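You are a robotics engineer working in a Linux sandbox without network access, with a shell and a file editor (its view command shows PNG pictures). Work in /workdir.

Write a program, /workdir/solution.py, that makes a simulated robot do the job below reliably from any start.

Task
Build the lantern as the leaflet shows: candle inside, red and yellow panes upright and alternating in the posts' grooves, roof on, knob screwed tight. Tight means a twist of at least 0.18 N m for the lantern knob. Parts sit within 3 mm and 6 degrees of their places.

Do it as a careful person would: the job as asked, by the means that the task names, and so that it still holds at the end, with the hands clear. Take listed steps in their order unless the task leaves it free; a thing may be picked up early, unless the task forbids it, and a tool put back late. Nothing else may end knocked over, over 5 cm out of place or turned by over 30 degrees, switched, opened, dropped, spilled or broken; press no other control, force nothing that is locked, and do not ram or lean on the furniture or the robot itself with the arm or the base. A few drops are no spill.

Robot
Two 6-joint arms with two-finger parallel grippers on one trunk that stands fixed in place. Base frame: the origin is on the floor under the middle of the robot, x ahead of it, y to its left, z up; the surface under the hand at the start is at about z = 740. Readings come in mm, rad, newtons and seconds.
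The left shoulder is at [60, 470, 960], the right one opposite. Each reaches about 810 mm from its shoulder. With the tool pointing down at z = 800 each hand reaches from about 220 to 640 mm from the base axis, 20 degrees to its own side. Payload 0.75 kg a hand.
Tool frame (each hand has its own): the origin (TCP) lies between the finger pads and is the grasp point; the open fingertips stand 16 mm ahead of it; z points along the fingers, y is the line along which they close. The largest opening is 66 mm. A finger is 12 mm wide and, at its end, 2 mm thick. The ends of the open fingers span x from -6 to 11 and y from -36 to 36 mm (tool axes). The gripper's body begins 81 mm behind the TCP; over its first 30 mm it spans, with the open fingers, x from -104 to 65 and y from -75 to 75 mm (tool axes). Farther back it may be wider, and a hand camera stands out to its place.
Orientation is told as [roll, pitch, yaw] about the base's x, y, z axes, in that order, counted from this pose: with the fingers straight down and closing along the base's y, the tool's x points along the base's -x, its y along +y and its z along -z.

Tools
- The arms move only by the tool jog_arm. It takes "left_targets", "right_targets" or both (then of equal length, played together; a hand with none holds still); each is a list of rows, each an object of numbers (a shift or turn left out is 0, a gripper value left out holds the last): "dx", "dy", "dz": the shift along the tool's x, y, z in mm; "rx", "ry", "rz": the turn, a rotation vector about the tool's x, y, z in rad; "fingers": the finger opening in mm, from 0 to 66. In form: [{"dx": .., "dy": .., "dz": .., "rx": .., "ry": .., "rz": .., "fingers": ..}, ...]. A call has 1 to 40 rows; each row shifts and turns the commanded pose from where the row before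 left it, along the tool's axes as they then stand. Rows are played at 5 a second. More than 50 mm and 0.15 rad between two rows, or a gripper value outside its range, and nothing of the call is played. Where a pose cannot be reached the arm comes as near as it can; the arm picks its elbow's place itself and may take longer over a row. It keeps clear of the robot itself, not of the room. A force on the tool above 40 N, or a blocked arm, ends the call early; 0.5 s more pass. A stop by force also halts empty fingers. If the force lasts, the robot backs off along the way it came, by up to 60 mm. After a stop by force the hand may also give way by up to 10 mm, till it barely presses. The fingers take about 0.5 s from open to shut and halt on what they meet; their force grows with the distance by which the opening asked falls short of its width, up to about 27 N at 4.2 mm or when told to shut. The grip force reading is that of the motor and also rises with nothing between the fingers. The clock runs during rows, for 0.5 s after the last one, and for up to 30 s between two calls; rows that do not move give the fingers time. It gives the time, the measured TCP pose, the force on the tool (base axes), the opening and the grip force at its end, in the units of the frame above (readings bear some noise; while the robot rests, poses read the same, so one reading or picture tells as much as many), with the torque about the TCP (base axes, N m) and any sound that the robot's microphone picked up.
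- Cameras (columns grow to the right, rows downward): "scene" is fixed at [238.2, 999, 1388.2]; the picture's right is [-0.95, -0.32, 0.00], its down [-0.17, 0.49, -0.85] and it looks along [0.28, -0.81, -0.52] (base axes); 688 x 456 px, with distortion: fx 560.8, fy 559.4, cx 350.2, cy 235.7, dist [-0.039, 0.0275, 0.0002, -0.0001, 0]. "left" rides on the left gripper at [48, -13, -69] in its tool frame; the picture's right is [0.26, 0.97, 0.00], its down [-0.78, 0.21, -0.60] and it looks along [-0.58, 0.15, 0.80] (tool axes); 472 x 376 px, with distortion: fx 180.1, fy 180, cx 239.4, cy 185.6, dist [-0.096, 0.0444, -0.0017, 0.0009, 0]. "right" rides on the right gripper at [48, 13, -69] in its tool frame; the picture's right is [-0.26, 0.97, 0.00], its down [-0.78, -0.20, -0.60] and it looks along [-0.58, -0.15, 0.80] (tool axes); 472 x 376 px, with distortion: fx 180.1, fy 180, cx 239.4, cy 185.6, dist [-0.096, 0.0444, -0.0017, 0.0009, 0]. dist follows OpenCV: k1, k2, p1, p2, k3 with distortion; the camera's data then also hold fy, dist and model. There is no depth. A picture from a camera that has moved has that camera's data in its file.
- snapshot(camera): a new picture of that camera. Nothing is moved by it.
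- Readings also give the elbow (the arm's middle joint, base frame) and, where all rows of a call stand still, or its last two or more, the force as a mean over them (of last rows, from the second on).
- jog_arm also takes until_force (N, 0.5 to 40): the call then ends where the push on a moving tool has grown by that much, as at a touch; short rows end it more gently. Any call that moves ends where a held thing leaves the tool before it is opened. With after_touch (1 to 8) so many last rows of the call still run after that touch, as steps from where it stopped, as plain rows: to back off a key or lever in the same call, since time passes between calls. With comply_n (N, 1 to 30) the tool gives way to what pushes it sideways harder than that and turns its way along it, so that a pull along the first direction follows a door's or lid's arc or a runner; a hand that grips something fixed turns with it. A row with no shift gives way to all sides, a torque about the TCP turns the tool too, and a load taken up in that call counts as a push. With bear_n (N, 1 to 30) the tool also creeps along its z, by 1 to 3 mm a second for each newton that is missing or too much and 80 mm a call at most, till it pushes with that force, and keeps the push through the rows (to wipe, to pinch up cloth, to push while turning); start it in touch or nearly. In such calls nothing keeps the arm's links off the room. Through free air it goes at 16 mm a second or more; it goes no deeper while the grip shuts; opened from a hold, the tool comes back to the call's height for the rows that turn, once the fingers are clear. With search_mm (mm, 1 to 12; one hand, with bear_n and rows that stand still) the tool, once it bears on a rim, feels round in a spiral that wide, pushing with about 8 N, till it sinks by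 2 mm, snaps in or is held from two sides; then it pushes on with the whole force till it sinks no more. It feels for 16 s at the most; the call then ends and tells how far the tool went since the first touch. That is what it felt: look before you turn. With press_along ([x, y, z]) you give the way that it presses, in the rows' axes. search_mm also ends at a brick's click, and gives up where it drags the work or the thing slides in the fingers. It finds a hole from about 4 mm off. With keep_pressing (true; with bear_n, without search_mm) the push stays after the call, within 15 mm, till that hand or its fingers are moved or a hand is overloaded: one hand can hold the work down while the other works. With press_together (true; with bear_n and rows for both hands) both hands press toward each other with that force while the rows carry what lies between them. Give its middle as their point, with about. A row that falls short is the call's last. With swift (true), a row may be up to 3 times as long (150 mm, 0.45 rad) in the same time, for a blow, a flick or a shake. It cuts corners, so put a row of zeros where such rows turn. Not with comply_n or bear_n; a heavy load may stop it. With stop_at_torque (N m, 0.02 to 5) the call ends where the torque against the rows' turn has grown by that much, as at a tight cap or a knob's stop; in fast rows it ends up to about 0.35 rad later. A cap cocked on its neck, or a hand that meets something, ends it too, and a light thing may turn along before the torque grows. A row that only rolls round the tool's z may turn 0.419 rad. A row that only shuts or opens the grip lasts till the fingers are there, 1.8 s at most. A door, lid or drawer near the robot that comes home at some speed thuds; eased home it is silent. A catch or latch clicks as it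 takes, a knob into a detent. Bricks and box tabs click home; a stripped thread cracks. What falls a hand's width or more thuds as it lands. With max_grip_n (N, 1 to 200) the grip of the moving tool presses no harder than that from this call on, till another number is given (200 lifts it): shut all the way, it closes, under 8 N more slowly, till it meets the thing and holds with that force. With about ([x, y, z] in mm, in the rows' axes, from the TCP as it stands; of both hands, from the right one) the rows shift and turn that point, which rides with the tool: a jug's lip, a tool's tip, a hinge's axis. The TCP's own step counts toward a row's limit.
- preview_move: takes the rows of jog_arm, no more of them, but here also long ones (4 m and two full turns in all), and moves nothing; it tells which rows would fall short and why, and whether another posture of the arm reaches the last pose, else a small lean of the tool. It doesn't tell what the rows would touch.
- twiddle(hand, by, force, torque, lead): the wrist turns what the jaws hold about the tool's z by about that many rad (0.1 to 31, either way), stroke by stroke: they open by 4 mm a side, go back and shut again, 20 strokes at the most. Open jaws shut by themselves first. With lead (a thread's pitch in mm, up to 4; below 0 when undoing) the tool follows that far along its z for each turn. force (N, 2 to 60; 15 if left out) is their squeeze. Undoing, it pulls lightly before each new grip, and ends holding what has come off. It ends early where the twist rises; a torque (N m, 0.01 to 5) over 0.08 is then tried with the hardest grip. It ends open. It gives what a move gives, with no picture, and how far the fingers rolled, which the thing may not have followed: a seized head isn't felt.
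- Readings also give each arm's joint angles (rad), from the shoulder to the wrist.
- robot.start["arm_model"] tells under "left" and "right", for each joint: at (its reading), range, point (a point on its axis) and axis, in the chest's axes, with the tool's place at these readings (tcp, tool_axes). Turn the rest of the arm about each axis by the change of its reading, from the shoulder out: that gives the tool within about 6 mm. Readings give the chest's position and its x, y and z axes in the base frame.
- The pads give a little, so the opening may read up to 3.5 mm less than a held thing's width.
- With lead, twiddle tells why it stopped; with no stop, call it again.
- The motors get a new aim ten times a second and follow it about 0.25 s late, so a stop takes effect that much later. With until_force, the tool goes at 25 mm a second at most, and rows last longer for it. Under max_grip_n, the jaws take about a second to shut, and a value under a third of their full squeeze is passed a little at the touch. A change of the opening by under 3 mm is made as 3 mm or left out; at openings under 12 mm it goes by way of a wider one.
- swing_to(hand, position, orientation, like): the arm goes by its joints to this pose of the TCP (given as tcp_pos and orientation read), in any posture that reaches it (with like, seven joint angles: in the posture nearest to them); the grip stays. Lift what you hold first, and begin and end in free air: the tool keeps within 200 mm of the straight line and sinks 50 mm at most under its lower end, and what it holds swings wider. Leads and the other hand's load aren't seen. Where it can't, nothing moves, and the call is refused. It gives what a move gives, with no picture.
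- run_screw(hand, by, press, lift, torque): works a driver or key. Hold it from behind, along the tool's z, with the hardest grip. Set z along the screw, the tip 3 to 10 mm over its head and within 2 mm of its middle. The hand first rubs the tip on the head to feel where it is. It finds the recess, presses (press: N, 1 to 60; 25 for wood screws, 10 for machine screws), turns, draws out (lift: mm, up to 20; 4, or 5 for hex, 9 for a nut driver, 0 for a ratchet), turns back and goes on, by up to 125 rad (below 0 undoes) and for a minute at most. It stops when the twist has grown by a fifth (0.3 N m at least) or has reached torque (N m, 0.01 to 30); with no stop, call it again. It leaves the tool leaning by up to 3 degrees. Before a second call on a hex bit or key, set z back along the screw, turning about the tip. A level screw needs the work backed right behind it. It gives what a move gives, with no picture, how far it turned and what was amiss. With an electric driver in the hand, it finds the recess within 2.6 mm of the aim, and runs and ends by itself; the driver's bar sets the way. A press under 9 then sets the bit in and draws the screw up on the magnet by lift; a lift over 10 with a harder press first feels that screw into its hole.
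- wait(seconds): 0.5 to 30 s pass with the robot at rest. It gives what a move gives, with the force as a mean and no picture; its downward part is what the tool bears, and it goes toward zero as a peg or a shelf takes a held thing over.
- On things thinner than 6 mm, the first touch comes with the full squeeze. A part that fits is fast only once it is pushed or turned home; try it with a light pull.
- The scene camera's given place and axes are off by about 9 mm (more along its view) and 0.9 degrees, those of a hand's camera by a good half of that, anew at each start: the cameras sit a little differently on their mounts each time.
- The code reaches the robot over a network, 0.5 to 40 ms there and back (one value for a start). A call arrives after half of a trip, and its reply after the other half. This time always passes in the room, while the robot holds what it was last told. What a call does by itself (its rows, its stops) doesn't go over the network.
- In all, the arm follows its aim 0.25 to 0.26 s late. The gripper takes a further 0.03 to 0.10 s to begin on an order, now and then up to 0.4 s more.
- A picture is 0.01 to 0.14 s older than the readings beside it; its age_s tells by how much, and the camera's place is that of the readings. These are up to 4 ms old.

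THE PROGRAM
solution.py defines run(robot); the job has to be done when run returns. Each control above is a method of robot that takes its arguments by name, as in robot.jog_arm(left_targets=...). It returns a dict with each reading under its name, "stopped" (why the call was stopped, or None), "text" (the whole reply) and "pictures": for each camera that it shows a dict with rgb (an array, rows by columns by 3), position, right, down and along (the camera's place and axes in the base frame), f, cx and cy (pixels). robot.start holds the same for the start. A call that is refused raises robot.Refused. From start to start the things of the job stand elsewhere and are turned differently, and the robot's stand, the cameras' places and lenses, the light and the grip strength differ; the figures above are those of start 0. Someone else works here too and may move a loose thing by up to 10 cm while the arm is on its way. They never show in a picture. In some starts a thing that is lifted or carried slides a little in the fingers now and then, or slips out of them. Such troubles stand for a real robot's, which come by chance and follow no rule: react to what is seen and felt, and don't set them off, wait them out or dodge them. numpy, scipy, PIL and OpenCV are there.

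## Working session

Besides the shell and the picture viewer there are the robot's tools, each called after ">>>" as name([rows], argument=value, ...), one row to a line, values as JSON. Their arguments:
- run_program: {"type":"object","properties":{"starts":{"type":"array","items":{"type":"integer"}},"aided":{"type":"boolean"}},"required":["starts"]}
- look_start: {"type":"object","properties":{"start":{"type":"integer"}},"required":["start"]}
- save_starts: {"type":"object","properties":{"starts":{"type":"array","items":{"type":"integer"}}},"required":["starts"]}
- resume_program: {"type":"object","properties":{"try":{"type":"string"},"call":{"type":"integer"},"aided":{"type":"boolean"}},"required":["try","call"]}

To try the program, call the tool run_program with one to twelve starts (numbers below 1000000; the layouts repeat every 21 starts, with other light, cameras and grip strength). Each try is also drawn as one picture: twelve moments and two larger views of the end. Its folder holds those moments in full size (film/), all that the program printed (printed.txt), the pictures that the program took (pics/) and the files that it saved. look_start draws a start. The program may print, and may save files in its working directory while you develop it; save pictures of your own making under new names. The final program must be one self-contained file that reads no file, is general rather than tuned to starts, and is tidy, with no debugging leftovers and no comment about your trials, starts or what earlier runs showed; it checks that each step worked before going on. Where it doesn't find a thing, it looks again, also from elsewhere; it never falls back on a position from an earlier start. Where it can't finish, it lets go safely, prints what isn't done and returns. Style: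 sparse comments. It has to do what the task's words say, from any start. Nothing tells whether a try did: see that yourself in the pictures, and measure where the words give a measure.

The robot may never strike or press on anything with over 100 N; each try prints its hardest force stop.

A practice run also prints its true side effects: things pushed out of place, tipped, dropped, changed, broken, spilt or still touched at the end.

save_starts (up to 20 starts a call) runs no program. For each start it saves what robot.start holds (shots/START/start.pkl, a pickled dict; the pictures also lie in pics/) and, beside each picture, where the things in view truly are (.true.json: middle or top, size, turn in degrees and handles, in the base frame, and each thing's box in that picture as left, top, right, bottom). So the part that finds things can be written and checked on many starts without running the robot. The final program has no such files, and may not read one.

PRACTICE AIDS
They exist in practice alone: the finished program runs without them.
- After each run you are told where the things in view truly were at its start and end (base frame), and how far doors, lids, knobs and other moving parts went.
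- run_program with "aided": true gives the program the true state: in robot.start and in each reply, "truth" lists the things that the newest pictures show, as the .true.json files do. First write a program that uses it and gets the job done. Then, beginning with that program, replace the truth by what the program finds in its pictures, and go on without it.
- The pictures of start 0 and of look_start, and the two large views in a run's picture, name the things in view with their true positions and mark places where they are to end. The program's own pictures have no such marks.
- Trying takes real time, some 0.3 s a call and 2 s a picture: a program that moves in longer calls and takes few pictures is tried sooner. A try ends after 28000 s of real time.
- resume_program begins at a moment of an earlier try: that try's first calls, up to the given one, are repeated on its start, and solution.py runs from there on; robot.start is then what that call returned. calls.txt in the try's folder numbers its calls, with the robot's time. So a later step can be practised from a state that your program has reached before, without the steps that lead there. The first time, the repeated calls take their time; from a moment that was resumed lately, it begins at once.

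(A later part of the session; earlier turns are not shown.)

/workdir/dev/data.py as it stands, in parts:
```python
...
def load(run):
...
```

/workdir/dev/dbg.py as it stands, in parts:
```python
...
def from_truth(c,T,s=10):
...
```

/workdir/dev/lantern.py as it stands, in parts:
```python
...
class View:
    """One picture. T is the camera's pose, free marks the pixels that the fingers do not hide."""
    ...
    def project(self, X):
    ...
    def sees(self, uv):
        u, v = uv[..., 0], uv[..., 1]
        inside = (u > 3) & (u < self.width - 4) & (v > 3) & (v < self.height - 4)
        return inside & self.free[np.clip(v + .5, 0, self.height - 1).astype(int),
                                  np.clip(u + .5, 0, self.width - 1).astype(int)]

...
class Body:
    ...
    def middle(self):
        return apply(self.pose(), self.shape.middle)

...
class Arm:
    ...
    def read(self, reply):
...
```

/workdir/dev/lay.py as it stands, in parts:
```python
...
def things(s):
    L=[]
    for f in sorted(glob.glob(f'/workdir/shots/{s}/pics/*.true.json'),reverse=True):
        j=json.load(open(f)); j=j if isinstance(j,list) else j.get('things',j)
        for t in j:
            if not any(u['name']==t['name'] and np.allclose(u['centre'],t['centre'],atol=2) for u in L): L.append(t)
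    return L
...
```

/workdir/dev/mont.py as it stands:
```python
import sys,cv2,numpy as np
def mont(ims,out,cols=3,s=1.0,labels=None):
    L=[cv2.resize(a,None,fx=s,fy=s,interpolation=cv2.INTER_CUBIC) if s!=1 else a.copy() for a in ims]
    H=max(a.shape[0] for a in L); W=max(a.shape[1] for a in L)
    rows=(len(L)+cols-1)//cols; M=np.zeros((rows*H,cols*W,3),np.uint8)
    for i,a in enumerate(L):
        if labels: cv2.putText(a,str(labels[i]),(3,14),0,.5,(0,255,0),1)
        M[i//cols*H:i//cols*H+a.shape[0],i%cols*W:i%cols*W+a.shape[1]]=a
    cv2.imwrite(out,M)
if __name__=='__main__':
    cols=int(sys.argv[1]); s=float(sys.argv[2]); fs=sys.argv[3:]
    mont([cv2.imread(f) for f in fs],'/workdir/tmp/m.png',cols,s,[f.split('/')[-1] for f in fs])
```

>>> run_program(starts=[0,2,3,5,6,7,9,12,14,15])

```text
start 0: the program ran to its end; ended at 62 s after 26 calls; force stops 0; side effects: none; picture: runs/023_start0/film.png
truly, at the start (base frame, mm): lantern base middle [613.0, 146.0, 840.0], turned -8.0 degrees; battery candle middle [643.0, -92.0, 775.0], turned 0.0 degrees; lantern post middle [364.0, 408.0, 811.0], turned -175.0 degrees; lantern post middle [369.0, 354.0, 811.0], turned -175.0 degrees; lantern post middle [374.0, 299.0, 811.0], turned -175.0 degrees; lantern post middle [413.0, 413.0, 811.0], turned -175.0 degrees; lantern post middle [419.0, 358.0, 811.0], turned -175.0 degrees; lantern post middle [424.0, 304.0, 811.0], turned -175.0 degrees; yellow lantern pane middle [354.0, 11.0, 802.0], turned -82.0 degrees; red lantern pane middle [366.0, -81.0, 802.0], turned -82.0 degrees; yellow lantern pane middle [379.0, -173.0, 802.0], turned -82.0 degrees; red lantern pane middle [417.0, 20.0, 802.0], turned -82.0 degrees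; yellow lantern pane middle [430.0, -72.0, 802.0], turned -82.0 degrees; red lantern pane middle [443.0, -164.0, 802.0], turned -82.0 degrees; lantern roof middle [671.0, 443.0, 768.0], turned -77.0 degrees; lantern knob middle [564.0, -122.0, 754.0], turned 33.0 degrees
truly, at the end (base frame, mm): lantern base middle [613.0, 146.0, 840.0], turned -8.0 degrees; battery candle middle [643.0, -92.0, 775.0], turned 0.0 degrees; lantern post middle [364.0, 408.0, 811.0], turned -175.0 degrees; lantern post middle [369.0, 354.0, 811.0], turned -175.0 degrees; lantern post middle [374.0, 299.0, 811.0], turned -175.0 degrees; lantern post middle [413.0, 413.0, 811.0], turned -175.0 degrees; lantern post middle [419.0, 358.0, 811.0], turned -175.0 degrees; lantern post middle [424.0, 304.0, 811.0], turned -175.0 degrees; yellow lantern pane middle [354.0, 11.0, 802.0], turned -82.0 degrees; red lantern pane middle [366.0, -81.0, 802.0], turned -82.0 degrees; yellow lantern pane middle [379.0, -173.0, 802.0], turned -82.0 degrees; red lantern pane middle [417.0, 20.0, 802.0], turned -82.0 degrees; yellow lantern pane middle [430.0, -72.0, 802.0], turned -82.0 degrees; red lantern pane middle [443.0, -164.0, 802.0], turned -82.0 degrees; lantern roof middle [671.0, 443.0, 768.0], turned -77.0 degrees; lantern knob middle [564.0, -122.0, 754.0], turned 33.0 degrees

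start 2: the program ran to its end; ended at 63 s after 26 calls; force stops 0; side effects: none; picture: runs/023_start2/film.png
truly, at the start (base frame, mm): lantern base middle [382.0, 6.0, 840.0], turned 177.0 degrees; battery candle middle [587.0, -21.0, 775.0], turned -146.0 degrees; lantern post middle [313.0, 357.0, 811.0], turned 174.0 degrees; lantern post middle [307.0, 303.0, 811.0], turned 174.0 degrees; lantern post middle [302.0, 248.0, 811.0], turned 174.0 degrees; lantern post middle [362.0, 353.0, 811.0], turned 174.0 degrees; lantern post middle [357.0, 298.0, 811.0], turned 174.0 degrees; lantern post middle [352.0, 243.0, 811.0], turned 174.0 degrees; yellow lantern pane middle [430.0, -259.0, 802.0], turned -69.0 degrees; red lantern pane middle [464.0, -345.0, 802.0], turned -69.0 degrees; yellow lantern pane middle [497.0, -432.0, 802.0], turned -69.0 degrees; red lantern pane middle [490.0, -235.0, 802.0], turned -69.0 degrees; yellow lantern pane middle [523.0, -322.0, 802.0], turned -69.0 degrees; red lantern pane middle [557.0, -409.0, 802.0], turned -69.0 degrees; lantern roof middle [587.0, 280.0, 768.0], turned 64.0 degrees; lantern knob middle [597.0, -110.0, 754.0], turned 103.0 degrees
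truly, at the end (base frame, mm): lantern base middle [382.0, 6.0, 840.0], turned 177.0 degrees; battery candle middle [587.0, -21.0, 775.0], turned -146.0 degrees; lantern post middle [313.0, 357.0, 811.0], turned 174.0 degrees; lantern post middle [307.0, 303.0, 811.0], turned 174.0 degrees; lantern post middle [302.0, 248.0, 811.0], turned 174.0 degrees; lantern post middle [362.0, 353.0, 811.0], turned 174.0 degrees; lantern post middle [357.0, 298.0, 811.0], turned 174.0 degrees; lantern post middle [352.0, 243.0, 811.0], turned 174.0 degrees; yellow lantern pane middle [430.0, -259.0, 802.0], turned -69.0 degrees; red lantern pane middle [464.0, -345.0, 802.0], turned -69.0 degrees; yellow lantern pane middle [497.0, -432.0, 802.0], turned -69.0 degrees; red lantern pane middle [490.0, -235.0, 802.0], turned -69.0 degrees; yellow lantern pane middle [523.0, -322.0, 802.0], turned -69.0 degrees; red lantern pane middle [557.0, -409.0, 802.0], turned -69.0 degrees; lantern roof middle [587.0, 280.0, 768.0], turned 64.0 degrees; lantern knob middle [597.0, -110.0, 754.0], turned 103.0 degrees

start 3: the program ran to its end; ended at 64 s after 26 calls; force stops 0; side effects: none; picture: runs/023_start3/film.png
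truly, at the start (base frame, mm): lantern base middle [589.0, 158.0, 840.0], turned -22.0 degrees; battery candle middle [677.0, -71.0, 775.0], turned -94.0 degrees; lantern post middle [384.0, 459.0, 811.0], turned 178.0 degrees; lantern post middle [382.0, 404.0, 811.0], turned 178.0 degrees; lantern post middle [379.0, 349.0, 811.0], turned 178.0 degrees; lantern post middle [434.0, 457.0, 811.0], turned 178.0 degrees; lantern post middle [432.0, 402.0, 811.0], turned 178.0 degrees; lantern post middle [429.0, 347.0, 811.0], turned 178.0 degrees; yellow lantern pane middle [379.0, -18.0, 802.0], turned -89.0 degrees; red lantern pane middle [379.0, -111.0, 802.0], turned -89.0 degrees; yellow lantern pane middle [380.0, -204.0, 802.0], turned -89.0 degrees; red lantern pane middle [443.0, -17.0, 802.0], turned -89.0 degrees; yellow lantern pane middle [443.0, -110.0, 802.0], turned -89.0 degrees; red lantern pane middle [444.0, -203.0, 802.0], turned -89.0 degrees; lantern roof middle [603.0, 462.0, 768.0], turned 84.0 degrees; lantern knob middle [527.0, -315.0, 754.0], turned 34.0 degrees
truly, at the end (base frame, mm): lantern base middle [589.0, 158.0, 840.0], turned -22.0 degrees; lantern post middle [384.0, 459.0, 811.0], turned 178.0 degrees; lantern post middle [382.0, 404.0, 811.0], turned 178.0 degrees; lantern post middle [379.0, 349.0, 811.0], turned 178.0 degrees; lantern post middle [434.0, 457.0, 811.0], turned 178.0 degrees; lantern post middle [432.0, 402.0, 811.0], turned 178.0 degrees; lantern post middle [429.0, 347.0, 811.0], turned 178.0 degrees; yellow lantern pane middle [379.0, -18.0, 802.0], turned -89.0 degrees; red lantern pane middle [379.0, -111.0, 802.0], turned -89.0 degrees; yellow lantern pane middle [380.0, -204.0, 802.0], turned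 -89.0 degrees; red lantern pane middle [443.0, -17.0, 802.0], turned -89.0 degrees; yellow lantern pane middle [443.0, -110.0, 802.0], turned -89.0 degrees; red lantern pane middle [444.0, -203.0, 802.0], turned -89.0 degrees; lantern roof middle [603.0, 462.0, 768.0], turned 84.0 degrees; lantern knob middle [527.0, -315.0, 754.0], turned 34.0 degrees; post holder middle [407.0, 403.0, 752.0], turned -92.0 degrees

start 5: the program ran to its end; ended at 62 s after 26 calls; force stops 0; side effects: none; picture: runs/023_start5/film.png
truly, at the start (base frame, mm): lantern base middle [446.0, 83.0, 840.0], turned -160.0 degrees; battery candle middle [681.0, 83.0, 775.0], turned -178.0 degrees; lantern post middle [401.0, 359.0, 811.0], turned -178.0 degrees; lantern post middle [403.0, 304.0, 811.0], turned -178.0 degrees; lantern post middle [404.0, 249.0, 811.0], turned -178.0 degrees; lantern post middle [451.0, 360.0, 811.0], turned -178.0 degrees; lantern post middle [453.0, 305.0, 811.0], turned -178.0 degrees; lantern post middle [454.0, 250.0, 811.0], turned -178.0 degrees; yellow lantern pane middle [588.0, -196.0, 802.0], turned -102.0 degrees; red lantern pane middle [568.0, -286.0, 802.0], turned -102.0 degrees; yellow lantern pane middle [549.0, -377.0, 802.0], turned -102.0 degrees; red lantern pane middle [651.0, -209.0, 802.0], turned -102.0 degrees; yellow lantern pane middle [631.0, -300.0, 802.0], turned -102.0 degrees; red lantern pane middle [611.0, -391.0, 802.0], turned -102.0 degrees; lantern roof middle [639.0, 379.0, 768.0], turned 89.0 degrees; lantern knob middle [416.0, -78.0, 754.0], turned -40.0 degrees
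truly, at the end (base frame, mm): lantern base middle [446.0, 83.0, 840.0], turned -160.0 degrees; battery candle middle [681.0, 83.0, 775.0], turned -178.0 degrees; lantern post middle [401.0, 359.0, 811.0], turned -178.0 degrees; lantern post middle [403.0, 304.0, 811.0], turned -178.0 degrees; lantern post middle [404.0, 249.0, 811.0], turned -178.0 degrees; lantern post middle [451.0, 360.0, 811.0], turned -178.0 degrees; lantern post middle [453.0, 305.0, 811.0], turned -178.0 degrees; lantern post middle [454.0, 250.0, 811.0], turned -178.0 degrees; yellow lantern pane middle [588.0, -196.0, 802.0], turned -102.0 degrees; red lantern pane middle [568.0, -286.0, 802.0], turned -102.0 degrees; yellow lantern pane middle [549.0, -377.0, 802.0], turned -102.0 degrees; red lantern pane middle [651.0, -209.0, 802.0], turned -102.0 degrees; yellow lantern pane middle [631.0, -300.0, 802.0], turned -102.0 degrees; red lantern pane middle [611.0, -391.0, 802.0], turned -102.0 degrees; lantern roof middle [639.0, 379.0, 768.0], turned 89.0 degrees; lantern knob middle [416.0, -78.0, 754.0], turned -40.0 degrees

start 6: the program ran to its end; ended at 61 s after 26 calls; force stops 0; side effects: none; picture: runs/023_start6/film.png
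truly, at the start (base frame, mm): lantern base middle [617.0, 137.0, 840.0], turned -11.0 degrees; battery candle middle [437.0, 94.0, 775.0], turned 18.0 degrees; lantern post middle [402.0, 450.0, 811.0], turned -176.0 degrees; lantern post middle [406.0, 395.0, 811.0], turned -176.0 degrees; lantern post middle [410.0, 340.0, 811.0], turned -176.0 degrees; lantern post middle [452.0, 454.0, 811.0], turned -176.0 degrees; lantern post middle [456.0, 399.0, 811.0], turned -176.0 degrees; lantern post middle [460.0, 344.0, 811.0], turned -176.0 degrees; yellow lantern pane middle [415.0, -123.0, 802.0], turned -82.0 degrees; red lantern pane middle [428.0, -215.0, 802.0], turned -82.0 degrees; yellow lantern pane middle [441.0, -307.0, 802.0], turned -82.0 degrees; red lantern pane middle [479.0, -114.0, 802.0], turned -82.0 degrees; yellow lantern pane middle [491.0, -207.0, 802.0], turned -82.0 degrees; red lantern pane middle [504.0, -299.0, 802.0], turned -82.0 degrees; lantern roof middle [715.0, 462.0, 768.0], turned 167.0 degrees; lantern knob middle [432.0, 18.0, 754.0], turned -30.0 degrees
truly, at the end (base frame, mm): lantern base middle [617.0, 137.0, 840.0], turned -11.0 degrees; battery candle middle [437.0, 94.0, 775.0], turned 18.0 degrees; lantern post middle [402.0, 450.0, 811.0], turned -176.0 degrees; lantern post middle [406.0, 395.0, 811.0], turned -176.0 degrees; lantern post middle [410.0, 340.0, 811.0], turned -176.0 degrees; lantern post middle [452.0, 454.0, 811.0], turned -176.0 degrees; lantern post middle [456.0, 399.0, 811.0], turned -176.0 degrees; lantern post middle [460.0, 344.0, 811.0], turned -176.0 degrees; yellow lantern pane middle [415.0, -123.0, 802.0], turned -82.0 degrees; red lantern pane middle [428.0, -215.0, 802.0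], turned -82.0 degrees; yellow lantern pane middle [441.0, -307.0, 802.0], turned -82.0 degrees; red lantern pane middle [479.0, -114.0, 802.0], turned -82.0 degrees; yellow lantern pane middle [491.0, -207.0, 802.0], turned -82.0 degrees; red lantern pane middle [504.0, -299.0, 802.0], turned -82.0 degrees; lantern roof middle [715.0, 462.0, 768.0], turned 167.0 degrees; lantern knob middle [432.0, 18.0, 754.0], turned -30.0 degrees

start 7: the program ran to its end; ended at 64 s after 26 calls; force stops 0; side effects: none; picture: runs/023_start7/film.png
truly, at the start (base frame, mm): lantern base middle [632.0, -113.0, 840.0], turned 81.0 degrees; battery candle middle [342.0, -133.0, 775.0], turned 167.0 degrees; lantern post middle [359.0, 394.0, 811.0], turned 176.0 degrees; lantern post middle [355.0, 339.0, 811.0], turned 176.0 degrees; lantern post middle [352.0, 284.0, 811.0], turned 176.0 degrees; lantern post middle [409.0, 390.0, 811.0], turned 176.0 degrees; lantern post middle [405.0, 335.0, 811.0], turned 176.0 degrees; lantern post middle [402.0, 280.0, 811.0], turned 176.0 degrees; yellow lantern pane middle [404.0, -50.0, 802.0], turned -92.0 degrees; red lantern pane middle [401.0, -143.0, 802.0], turned -92.0 degrees; yellow lantern pane middle [399.0, -236.0, 802.0], turned -92.0 degrees; red lantern pane middle [468.0, -52.0, 802.0], turned -92.0 degrees; yellow lantern pane middle [465.0, -145.0, 802.0], turned -92.0 degrees; red lantern pane middle [463.0, -238.0, 802.0], turned -92.0 degrees; lantern roof middle [606.0, 158.0, 768.0], turned -103.0 degrees; lantern knob middle [595.0, -351.0, 754.0], turned 68.0 degrees
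truly, at the end (base frame, mm): lantern base middle [632.0, -113.0, 840.0], turned 81.0 degrees; battery candle middle [342.0, -133.0, 775.0], turned 167.0 degrees; lantern post middle [359.0, 394.0, 811.0], turned 176.0 degrees; lantern post middle [355.0, 339.0, 811.0], turned 176.0 degrees; lantern post middle [352.0, 284.0, 811.0], turned 176.0 degrees; lantern post middle [409.0, 390.0, 811.0], turned 176.0 degrees; lantern post middle [405.0, 335.0, 811.0], turned 176.0 degrees; lantern post middle [402.0, 280.0, 811.0], turned 176.0 degrees; yellow lantern pane middle [404.0, -50.0, 802.0], turned -92.0 degrees; red lantern pane middle [401.0, -143.0, 802.0], turned -92.0 degrees; yellow lantern pane middle [399.0, -236.0, 802.0], turned -92.0 degrees; red lantern pane middle [468.0, -52.0, 802.0], turned -92.0 degrees; yellow lantern pane middle [465.0, -145.0, 802.0], turned -92.0 degrees; red lantern pane middle [463.0, -238.0, 802.0], turned -92.0 degrees; lantern roof middle [606.0, 158.0, 768.0], turned -103.0 degrees; lantern knob middle [595.0, -351.0, 754.0], turned 68.0 degrees

start 9: the program ran to its end; ended at 64 s after 26 calls; force stops 0; side effects: none; picture: runs/023_start9/film.png
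truly, at the start (base frame, mm): lantern base middle [578.0, -15.0, 840.0], turned -110.0 degrees; battery candle middle [721.0, -214.0, 775.0], turned -169.0 degrees; lantern post middle [500.0, 284.0, 811.0], turned 180.0 degrees; lantern post middle [500.0, 229.0, 811.0], turned 180.0 degrees; lantern post middle [500.0, 174.0, 811.0], turned 180.0 degrees; lantern post middle [550.0, 283.0, 811.0], turned 180.0 degrees; lantern post middle [550.0, 228.0, 811.0], turned 180.0 degrees; lantern post middle [550.0, 173.0, 811.0], turned 180.0 degrees; yellow lantern pane middle [500.0, -228.0, 802.0], turned -94.0 degrees; red lantern pane middle [493.0, -321.0, 802.0], turned -94.0 degrees; yellow lantern pane middle [486.0, -414.0, 802.0], turned -94.0 degrees; red lantern pane middle [564.0, -233.0, 802.0], turned -94.0 degrees; yellow lantern pane middle [557.0, -325.0, 802.0], turned -94.0 degrees; red lantern pane middle [550.0, -418.0, 802.0], turned -94.0 degrees; lantern roof middle [714.0, 258.0, 768.0], turned -83.0 degrees; lantern knob middle [646.0, -256.0, 754.0], turned -55.0 degrees
truly, at the end (base frame, mm): lantern base middle [578.0, -15.0, 840.0], turned -110.0 degrees; battery candle middle [721.0, -214.0, 775.0], turned -169.0 degrees; lantern post middle [500.0, 284.0, 811.0], turned 180.0 degrees; lantern post middle [500.0, 229.0, 811.0], turned 180.0 degrees; lantern post middle [500.0, 174.0, 811.0], turned 180.0 degrees; lantern post middle [550.0, 283.0, 811.0], turned 180.0 degrees; lantern post middle [550.0, 228.0, 811.0], turned 180.0 degrees; lantern post middle [550.0, 173.0, 811.0], turned 180.0 degrees; yellow lantern pane middle [500.0, -228.0, 802.0], turned -94.0 degrees; red lantern pane middle [493.0, -321.0, 802.0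], turned -94.0 degrees; yellow lantern pane middle [486.0, -414.0, 802.0], turned -94.0 degrees; red lantern pane middle [564.0, -233.0, 802.0], turned -94.0 degrees; yellow lantern pane middle [557.0, -325.0, 802.0], turned -94.0 degrees; red lantern pane middle [550.0, -418.0, 802.0], turned -94.0 degrees; lantern roof middle [714.0, 258.0, 768.0], turned -83.0 degrees; lantern knob middle [646.0, -256.0, 754.0], turned -55.0 degrees

start 12: the program ran to its end; ended at 61 s after 26 calls; force stops 0; side effects: none; picture: runs/023_start12/film.png
truly, at the start (base frame, mm): lantern base middle [635.0, 112.0, 840.0], turned -86.0 degrees; battery candle middle [690.0, -76.0, 775.0], turned 12.0 degrees; lantern post middle [411.0, 453.0, 811.0], turned -163.0 degrees; lantern post middle [427.0, 400.0, 811.0], turned -163.0 degrees; lantern post middle [443.0, 347.0, 811.0], turned -163.0 degrees; lantern post middle [459.0, 467.0, 811.0], turned -163.0 degrees; lantern post middle [475.0, 414.0, 811.0], turned -163.0 degrees; lantern post middle [491.0, 361.0, 811.0], turned -163.0 degrees; yellow lantern pane middle [426.0, -91.0, 802.0], turned -85.0 degrees; red lantern pane middle [433.0, -184.0, 802.0], turned -85.0 degrees; yellow lantern pane middle [441.0, -277.0, 802.0], turned -85.0 degrees; red lantern pane middle [490.0, -86.0, 802.0], turned -85.0 degrees; yellow lantern pane middle [497.0, -179.0, 802.0], turned -85.0 degrees; red lantern pane middle [504.0, -272.0, 802.0], turned -85.0 degrees; lantern roof middle [677.0, 486.0, 768.0], turned -17.0 degrees; lantern knob middle [600.0, -83.0, 754.0], turned -108.0 degrees
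truly, at the end (base frame, mm): lantern base middle [635.0, 112.0, 840.0], turned -86.0 degrees; battery candle middle [690.0, -76.0, 775.0], turned 12.0 degrees; lantern post middle [411.0, 453.0, 811.0], turned -163.0 degrees; lantern post middle [427.0, 400.0, 811.0], turned -163.0 degrees; lantern post middle [443.0, 347.0, 811.0], turned -163.0 degrees; lantern post middle [459.0, 467.0, 811.0], turned -163.0 degrees; lantern post middle [475.0, 414.0, 811.0], turned -163.0 degrees; lantern post middle [491.0, 361.0, 811.0], turned -163.0 degrees; yellow lantern pane middle [426.0, -91.0, 802.0], turned -85.0 degrees; red lantern pane middle [433.0, -184.0, 802.0], turned -85.0 degrees; yellow lantern pane middle [441.0, -277.0, 802.0], turned -85.0 degrees; red lantern pane middle [490.0, -86.0, 802.0], turned -85.0 degrees; yellow lantern pane middle [497.0, -179.0, 802.0], turned -85.0 degrees; red lantern pane middle [504.0, -272.0, 802.0], turned -85.0 degrees; lantern roof middle [677.0, 486.0, 768.0], turned -17.0 degrees; lantern knob middle [600.0, -83.0, 754.0], turned -108.0 degrees

start 14: the program ran to its end; ended at 62 s after 26 calls; force stops 0; side effects: none; picture: runs/023_start14/film.png
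truly, at the start (base frame, mm): lantern base middle [633.0, 238.0, 840.0], turned -119.0 degrees; battery candle middle [435.0, 282.0, 775.0], turned -15.0 degrees; lantern post middle [390.0, 462.0, 811.0], turned -177.0 degrees; lantern post middle [393.0, 407.0, 811.0], turned -177.0 degrees; lantern post middle [396.0, 352.0, 811.0], turned -177.0 degrees; lantern post middle [440.0, 465.0, 811.0], turned -177.0 degrees; lantern post middle [443.0, 410.0, 811.0], turned -177.0 degrees; lantern post middle [446.0, 355.0, 811.0], turned -177.0 degrees; yellow lantern pane middle [382.0, 28.0, 802.0], turned -93.0 degrees; red lantern pane middle [377.0, -65.0, 802.0], turned -93.0 degrees; yellow lantern pane middle [372.0, -158.0, 802.0], turned -93.0 degrees; red lantern pane middle [446.0, 25.0, 802.0], turned -93.0 degrees; yellow lantern pane middle [441.0, -68.0, 802.0], turned -93.0 degrees; red lantern pane middle [436.0, -161.0, 802.0], turned -93.0 degrees; lantern roof middle [640.0, 579.0, 768.0], turned 90.0 degrees; lantern knob middle [607.0, -119.0, 754.0], turned 20.0 degrees
truly, at the end (base frame, mm): lantern base middle [633.0, 238.0, 840.0], turned -119.0 degrees; battery candle middle [435.0, 282.0, 775.0], turned -15.0 degrees; lantern post middle [390.0, 462.0, 811.0], turned -177.0 degrees; lantern post middle [393.0, 407.0, 811.0], turned -177.0 degrees; lantern post middle [396.0, 352.0, 811.0], turned -177.0 degrees; lantern post middle [440.0, 465.0, 811.0], turned -177.0 degrees; lantern post middle [443.0, 410.0, 811.0], turned -177.0 degrees; lantern post middle [446.0, 355.0, 811.0], turned -177.0 degrees; yellow lantern pane middle [382.0, 28.0, 802.0], turned -93.0 degrees; red lantern pane middle [377.0, -65.0, 802.0],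 turned -93.0 degrees; yellow lantern pane middle [372.0, -158.0, 802.0], turned -93.0 degrees; red lantern pane middle [446.0, 25.0, 802.0], turned -93.0 degrees; yellow lantern pane middle [441.0, -68.0, 802.0], turned -93.0 degrees; red lantern pane middle [436.0, -161.0, 802.0], turned -93.0 degrees; lantern roof middle [640.0, 579.0, 768.0], turned 90.0 degrees; lantern knob middle [607.0, -119.0, 754.0], turned 20.0 degrees

start 15: the program ran to its end; ended at 57 s after 26 calls; force stops 0; side effects: none; picture: runs/023_start15/film.png
truly, at the start (base frame, mm): lantern base middle [526.0, 251.0, 840.0], turned 168.0 degrees; battery candle middle [633.0, 12.0, 775.0], turned 110.0 degrees; lantern post middle [373.0, 536.0, 811.0], turned 173.0 degrees; lantern post middle [366.0, 482.0, 811.0], turned 173.0 degrees; lantern post middle [358.0, 427.0, 811.0], turned 173.0 degrees; lantern post middle [422.0, 530.0, 811.0], turned 173.0 degrees; lantern post middle [415.0, 475.0, 811.0], turned 173.0 degrees; lantern post middle [408.0, 421.0, 811.0], turned 173.0 degrees; yellow lantern pane middle [416.0, 25.0, 802.0], turned -71.0 degrees; red lantern pane middle [447.0, -62.0, 802.0], turned -71.0 degrees; yellow lantern pane middle [478.0, -150.0, 802.0], turned -71.0 degrees; red lantern pane middle [477.0, 46.0, 802.0], turned -71.0 degrees; yellow lantern pane middle [507.0, -41.0, 802.0], turned -71.0 degrees; red lantern pane middle [538.0, -129.0, 802.0], turned -71.0 degrees; lantern roof middle [579.0, 497.0, 768.0], turned 85.0 degrees; lantern knob middle [384.0, -241.0, 754.0], turned -83.0 degrees
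truly, at the end (base frame, mm): lantern base middle [526.0, 251.0, 840.0], turned 168.0 degrees; battery candle middle [633.0, 12.0, 775.0], turned 110.0 degrees; lantern post middle [373.0, 536.0, 811.0], turned 173.0 degrees; lantern post middle [366.0, 482.0, 811.0], turned 173.0 degrees; lantern post middle [358.0, 427.0, 811.0], turned 173.0 degrees; lantern post middle [422.0, 530.0, 811.0], turned 173.0 degrees; lantern post middle [415.0, 475.0, 811.0], turned 173.0 degrees; lantern post middle [408.0, 421.0, 811.0], turned 173.0 degrees; yellow lantern pane middle [416.0, 25.0, 802.0], turned -71.0 degrees; red lantern pane middle [447.0, -62.0, 802.0], turned -71.0 degrees; yellow lantern pane middle [478.0, -150.0, 802.0], turned -71.0 degrees; red lantern pane middle [477.0, 46.0, 802.0], turned -71.0 degrees; yellow lantern pane middle [507.0, -41.0, 802.0], turned -71.0 degrees; red lantern pane middle [538.0, -129.0, 802.0], turned -71.0 degrees; lantern roof middle [579.0, 497.0, 768.0], turned 85.0 degrees; lantern knob middle [384.0, -241.0, 754.0], turned -83.0 degrees
```

```bash
cd /workdir
cd dev; python3 - <<'E'
from mont import mont; import cv2,pickle
ims=[]
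for s in (3,9):
    L=pickle.load(open(f'/workdir/runs/023_start{s}/log.pkl','rb'))
    ims+=[r['pictures'][k['camera']]['rgb'][...,::-1].copy() for n,k,r in L if n=='snapshot' and k['camera']!='scene']
mont(ims,'/workdir/tmp/m.png',5,.75,list(range(20)))
E
```

```text
(no output)
```

View /workdir/tmp/m.png

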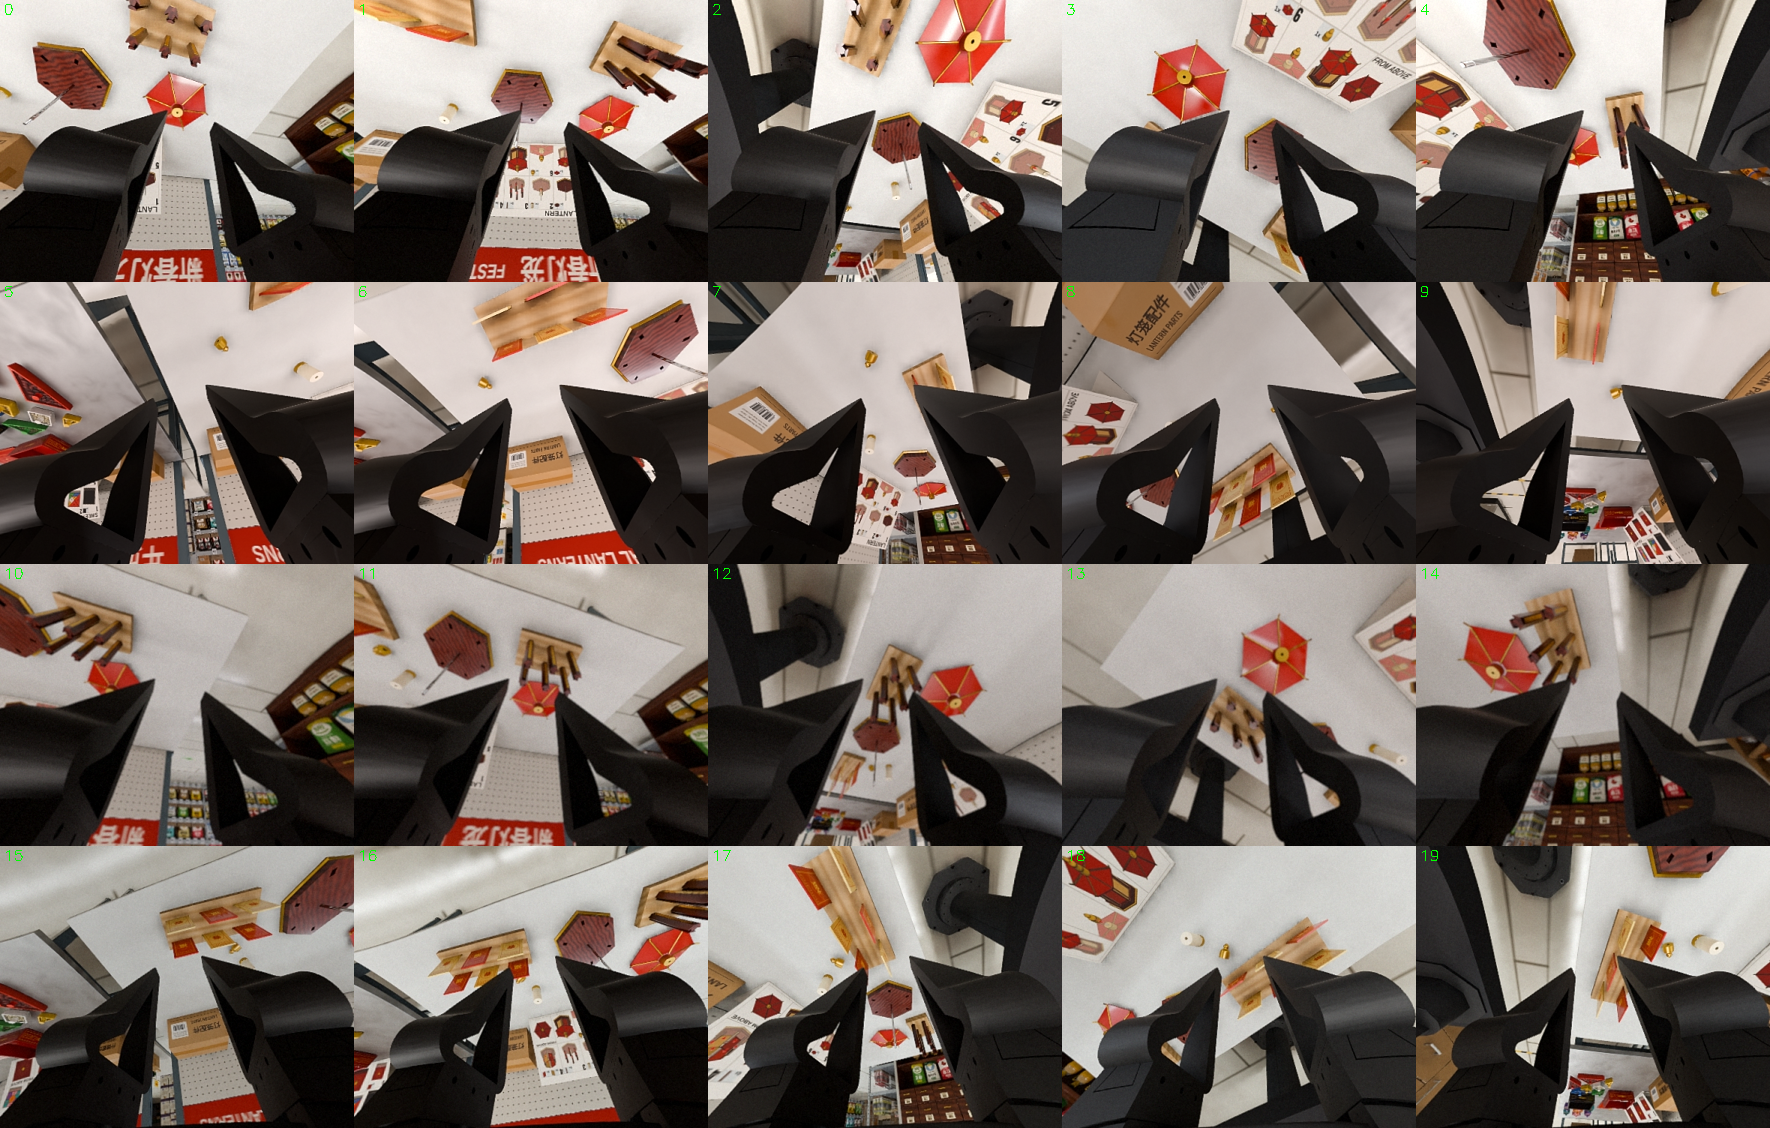

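```bash
cd /workdir/dev && python3 - <<'E'
s=open('sv.py').read()
s=s.replace("""        if n!='snapshot' or k['camera']=='scene': continue
""","""        if n!='snapshot':
            for x in c.arms: x.read(r)
        if n!='snapshot' or k['camera']=='scene': continue
""").replace("""        for x in c.arms: x.read(r)
        v=""","        v=")
open('sv.py','w').write(s)
E
python3 sv.py 2>&1 | tail -20
```

```text
base
  0 + [59, 53, 47, 45] x [28, 23];  2 + [67, 67, 51, 44] x [33, 31];  3 + [59, 58, 54, 50] x [41, 20];  5 + [64, 63, 58, 56] x [23, 21];  6 + [74, 60, 60, 57] x [20, 20];  7 + [62, 59, 59, 56] x [26, 24];  9 + [63, 60, 47, 42] x [35, 28];  12 + [67, 62, 60, 55] x [33, 23];  14 + [65, 56, 55, 51] x [27, 20];  15 + [70, 65, 60, 57] x [27, 18];
roof
  0 + [47, 46, 38] x [46, 21];  2 + [70, 65, 62, 53] x [23, 22];  3 + [53, 46, 44, 43] x [50, 21];  5 + [67, 63, 55] x [29, 28];  6 + [57, 56, 55] x [32, 20];  7 + [60, 60, 58, 56] x [38, 20];  9 + [66, 58, 55, 51] x [36, 20];  12 + [72, 65, 51] x [43, 21];  14 + [42, 30] x [32, 29];  15 + [54, 50, 44, 40] x [33, 27];
post_rack
  0 + [63, 50, 43, 38] x [45, 33];  2 + [77, 65, 61] x [35, 33];  3 + [74, 67, 55, 47] x [54, 51];  5 + [76, 74, 64, 63] x [45, 32];  6 + [84, 60, 59, 51] x [33, 27];  7 + [75, 67, 54, 51] x [49, 34];  9 + [74, 69, 68, 66] x [54, 26];  12 + [84, 79, 76, 61] x [29, 28];  14 + [77, 52, 49, 34] x [45, 37];  15 + [67, 56, 56, 44] x [49, 41];
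pane_rack
  0 + [66, 65, 49, 47] x [54, 46];  2 + [70, 65, 65, 59] x [51, 50];  3 + [67, 61, 60, 54] x [50, 46];  5 + [70, 70, 69, 67] x [51, 49];  6 + [73, 68, 67, 58] x [55, 52];  7 + [72, 70, 61, 57] x [56, 41];  9 + [68, 61, 61, 60] x [51, 47];  12 + [75, 68, 63, 58] x [55, 53];  14 + [66, 58, 57, 49] x [56, 26];  15 + [73, 61, 60, 58] x [52, 45];
candle
  0 + [66, 59, 31] x [41, 38];  2 + [70] x [38, 35];  3 + [53] x [50, 42];  5 + [] x [44, 40];  6 + [35, 30] x [46, 36];  7 + [] x [47, 47];  9 + [] x [52, 44];  12 + [69, 34] x [50, 43];  14 + [] x [53, 41];  15 + [] x [51, 43];
knob
  0 + [77, 75, 72, 65] x [49, 47];  2 + [82, 79, 65, 64] x [45, 44];  3 + [87, 73, 72, 68] x [62, 60];  5 + [83] x [67, 58];  6 + [71, 66, 51] x [58, 57];  7 + [74, 70, 65] x [55, 48];  9 + [81, 76, 59, 56] x [58, 58];  12 + [81, 79, 78, 61] x [61, 55];  14 + [85, 72, 65, 61] x [73, 58];  15 + [77, 73, 73, 73] x [72, 72];
[20, 22, 17, 20, 18, 19, 22, 23, 21, 20]
```

```bash
cd /workdir/dev && cat > cc.py <<'E'
from sv import *; from mont import mont
ims=[]
for s in (5,7,9,14,15,6):
    L=pickle.load(open(f'/workdir/runs/023_start{s}/log.pkl','rb')); t=Job(Replay(L)); from_truth(t,lay.things(s)); row=[]
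    for n,k,r in L[1:]:
        if n=='snapshot':
            v=View(r['pictures'][k['camera']]); u=v.project(t.candle.middle())
            if v.sees(u) and (u[1]<200 or k['camera']=='scene'):
                P=lambda im:cv2.getRectSubPix(im,(80,80),(float(u[0]),float(u[1])))
                a=P(v.rgb[...,::-1].copy()); b=P((likeness(v.img,GOLD)*255).astype('uint8'))
                row.append(np.hstack([a,np.dstack([b]*3)]))
    ims+=(row[-5:]+[np.zeros((80,160,3),'uint8')]*5)[:5]
mont(ims,'/workdir/tmp/m.png',5,1.8,list(range(30)))
E
python3 cc.py
```

```text
(no output)
```

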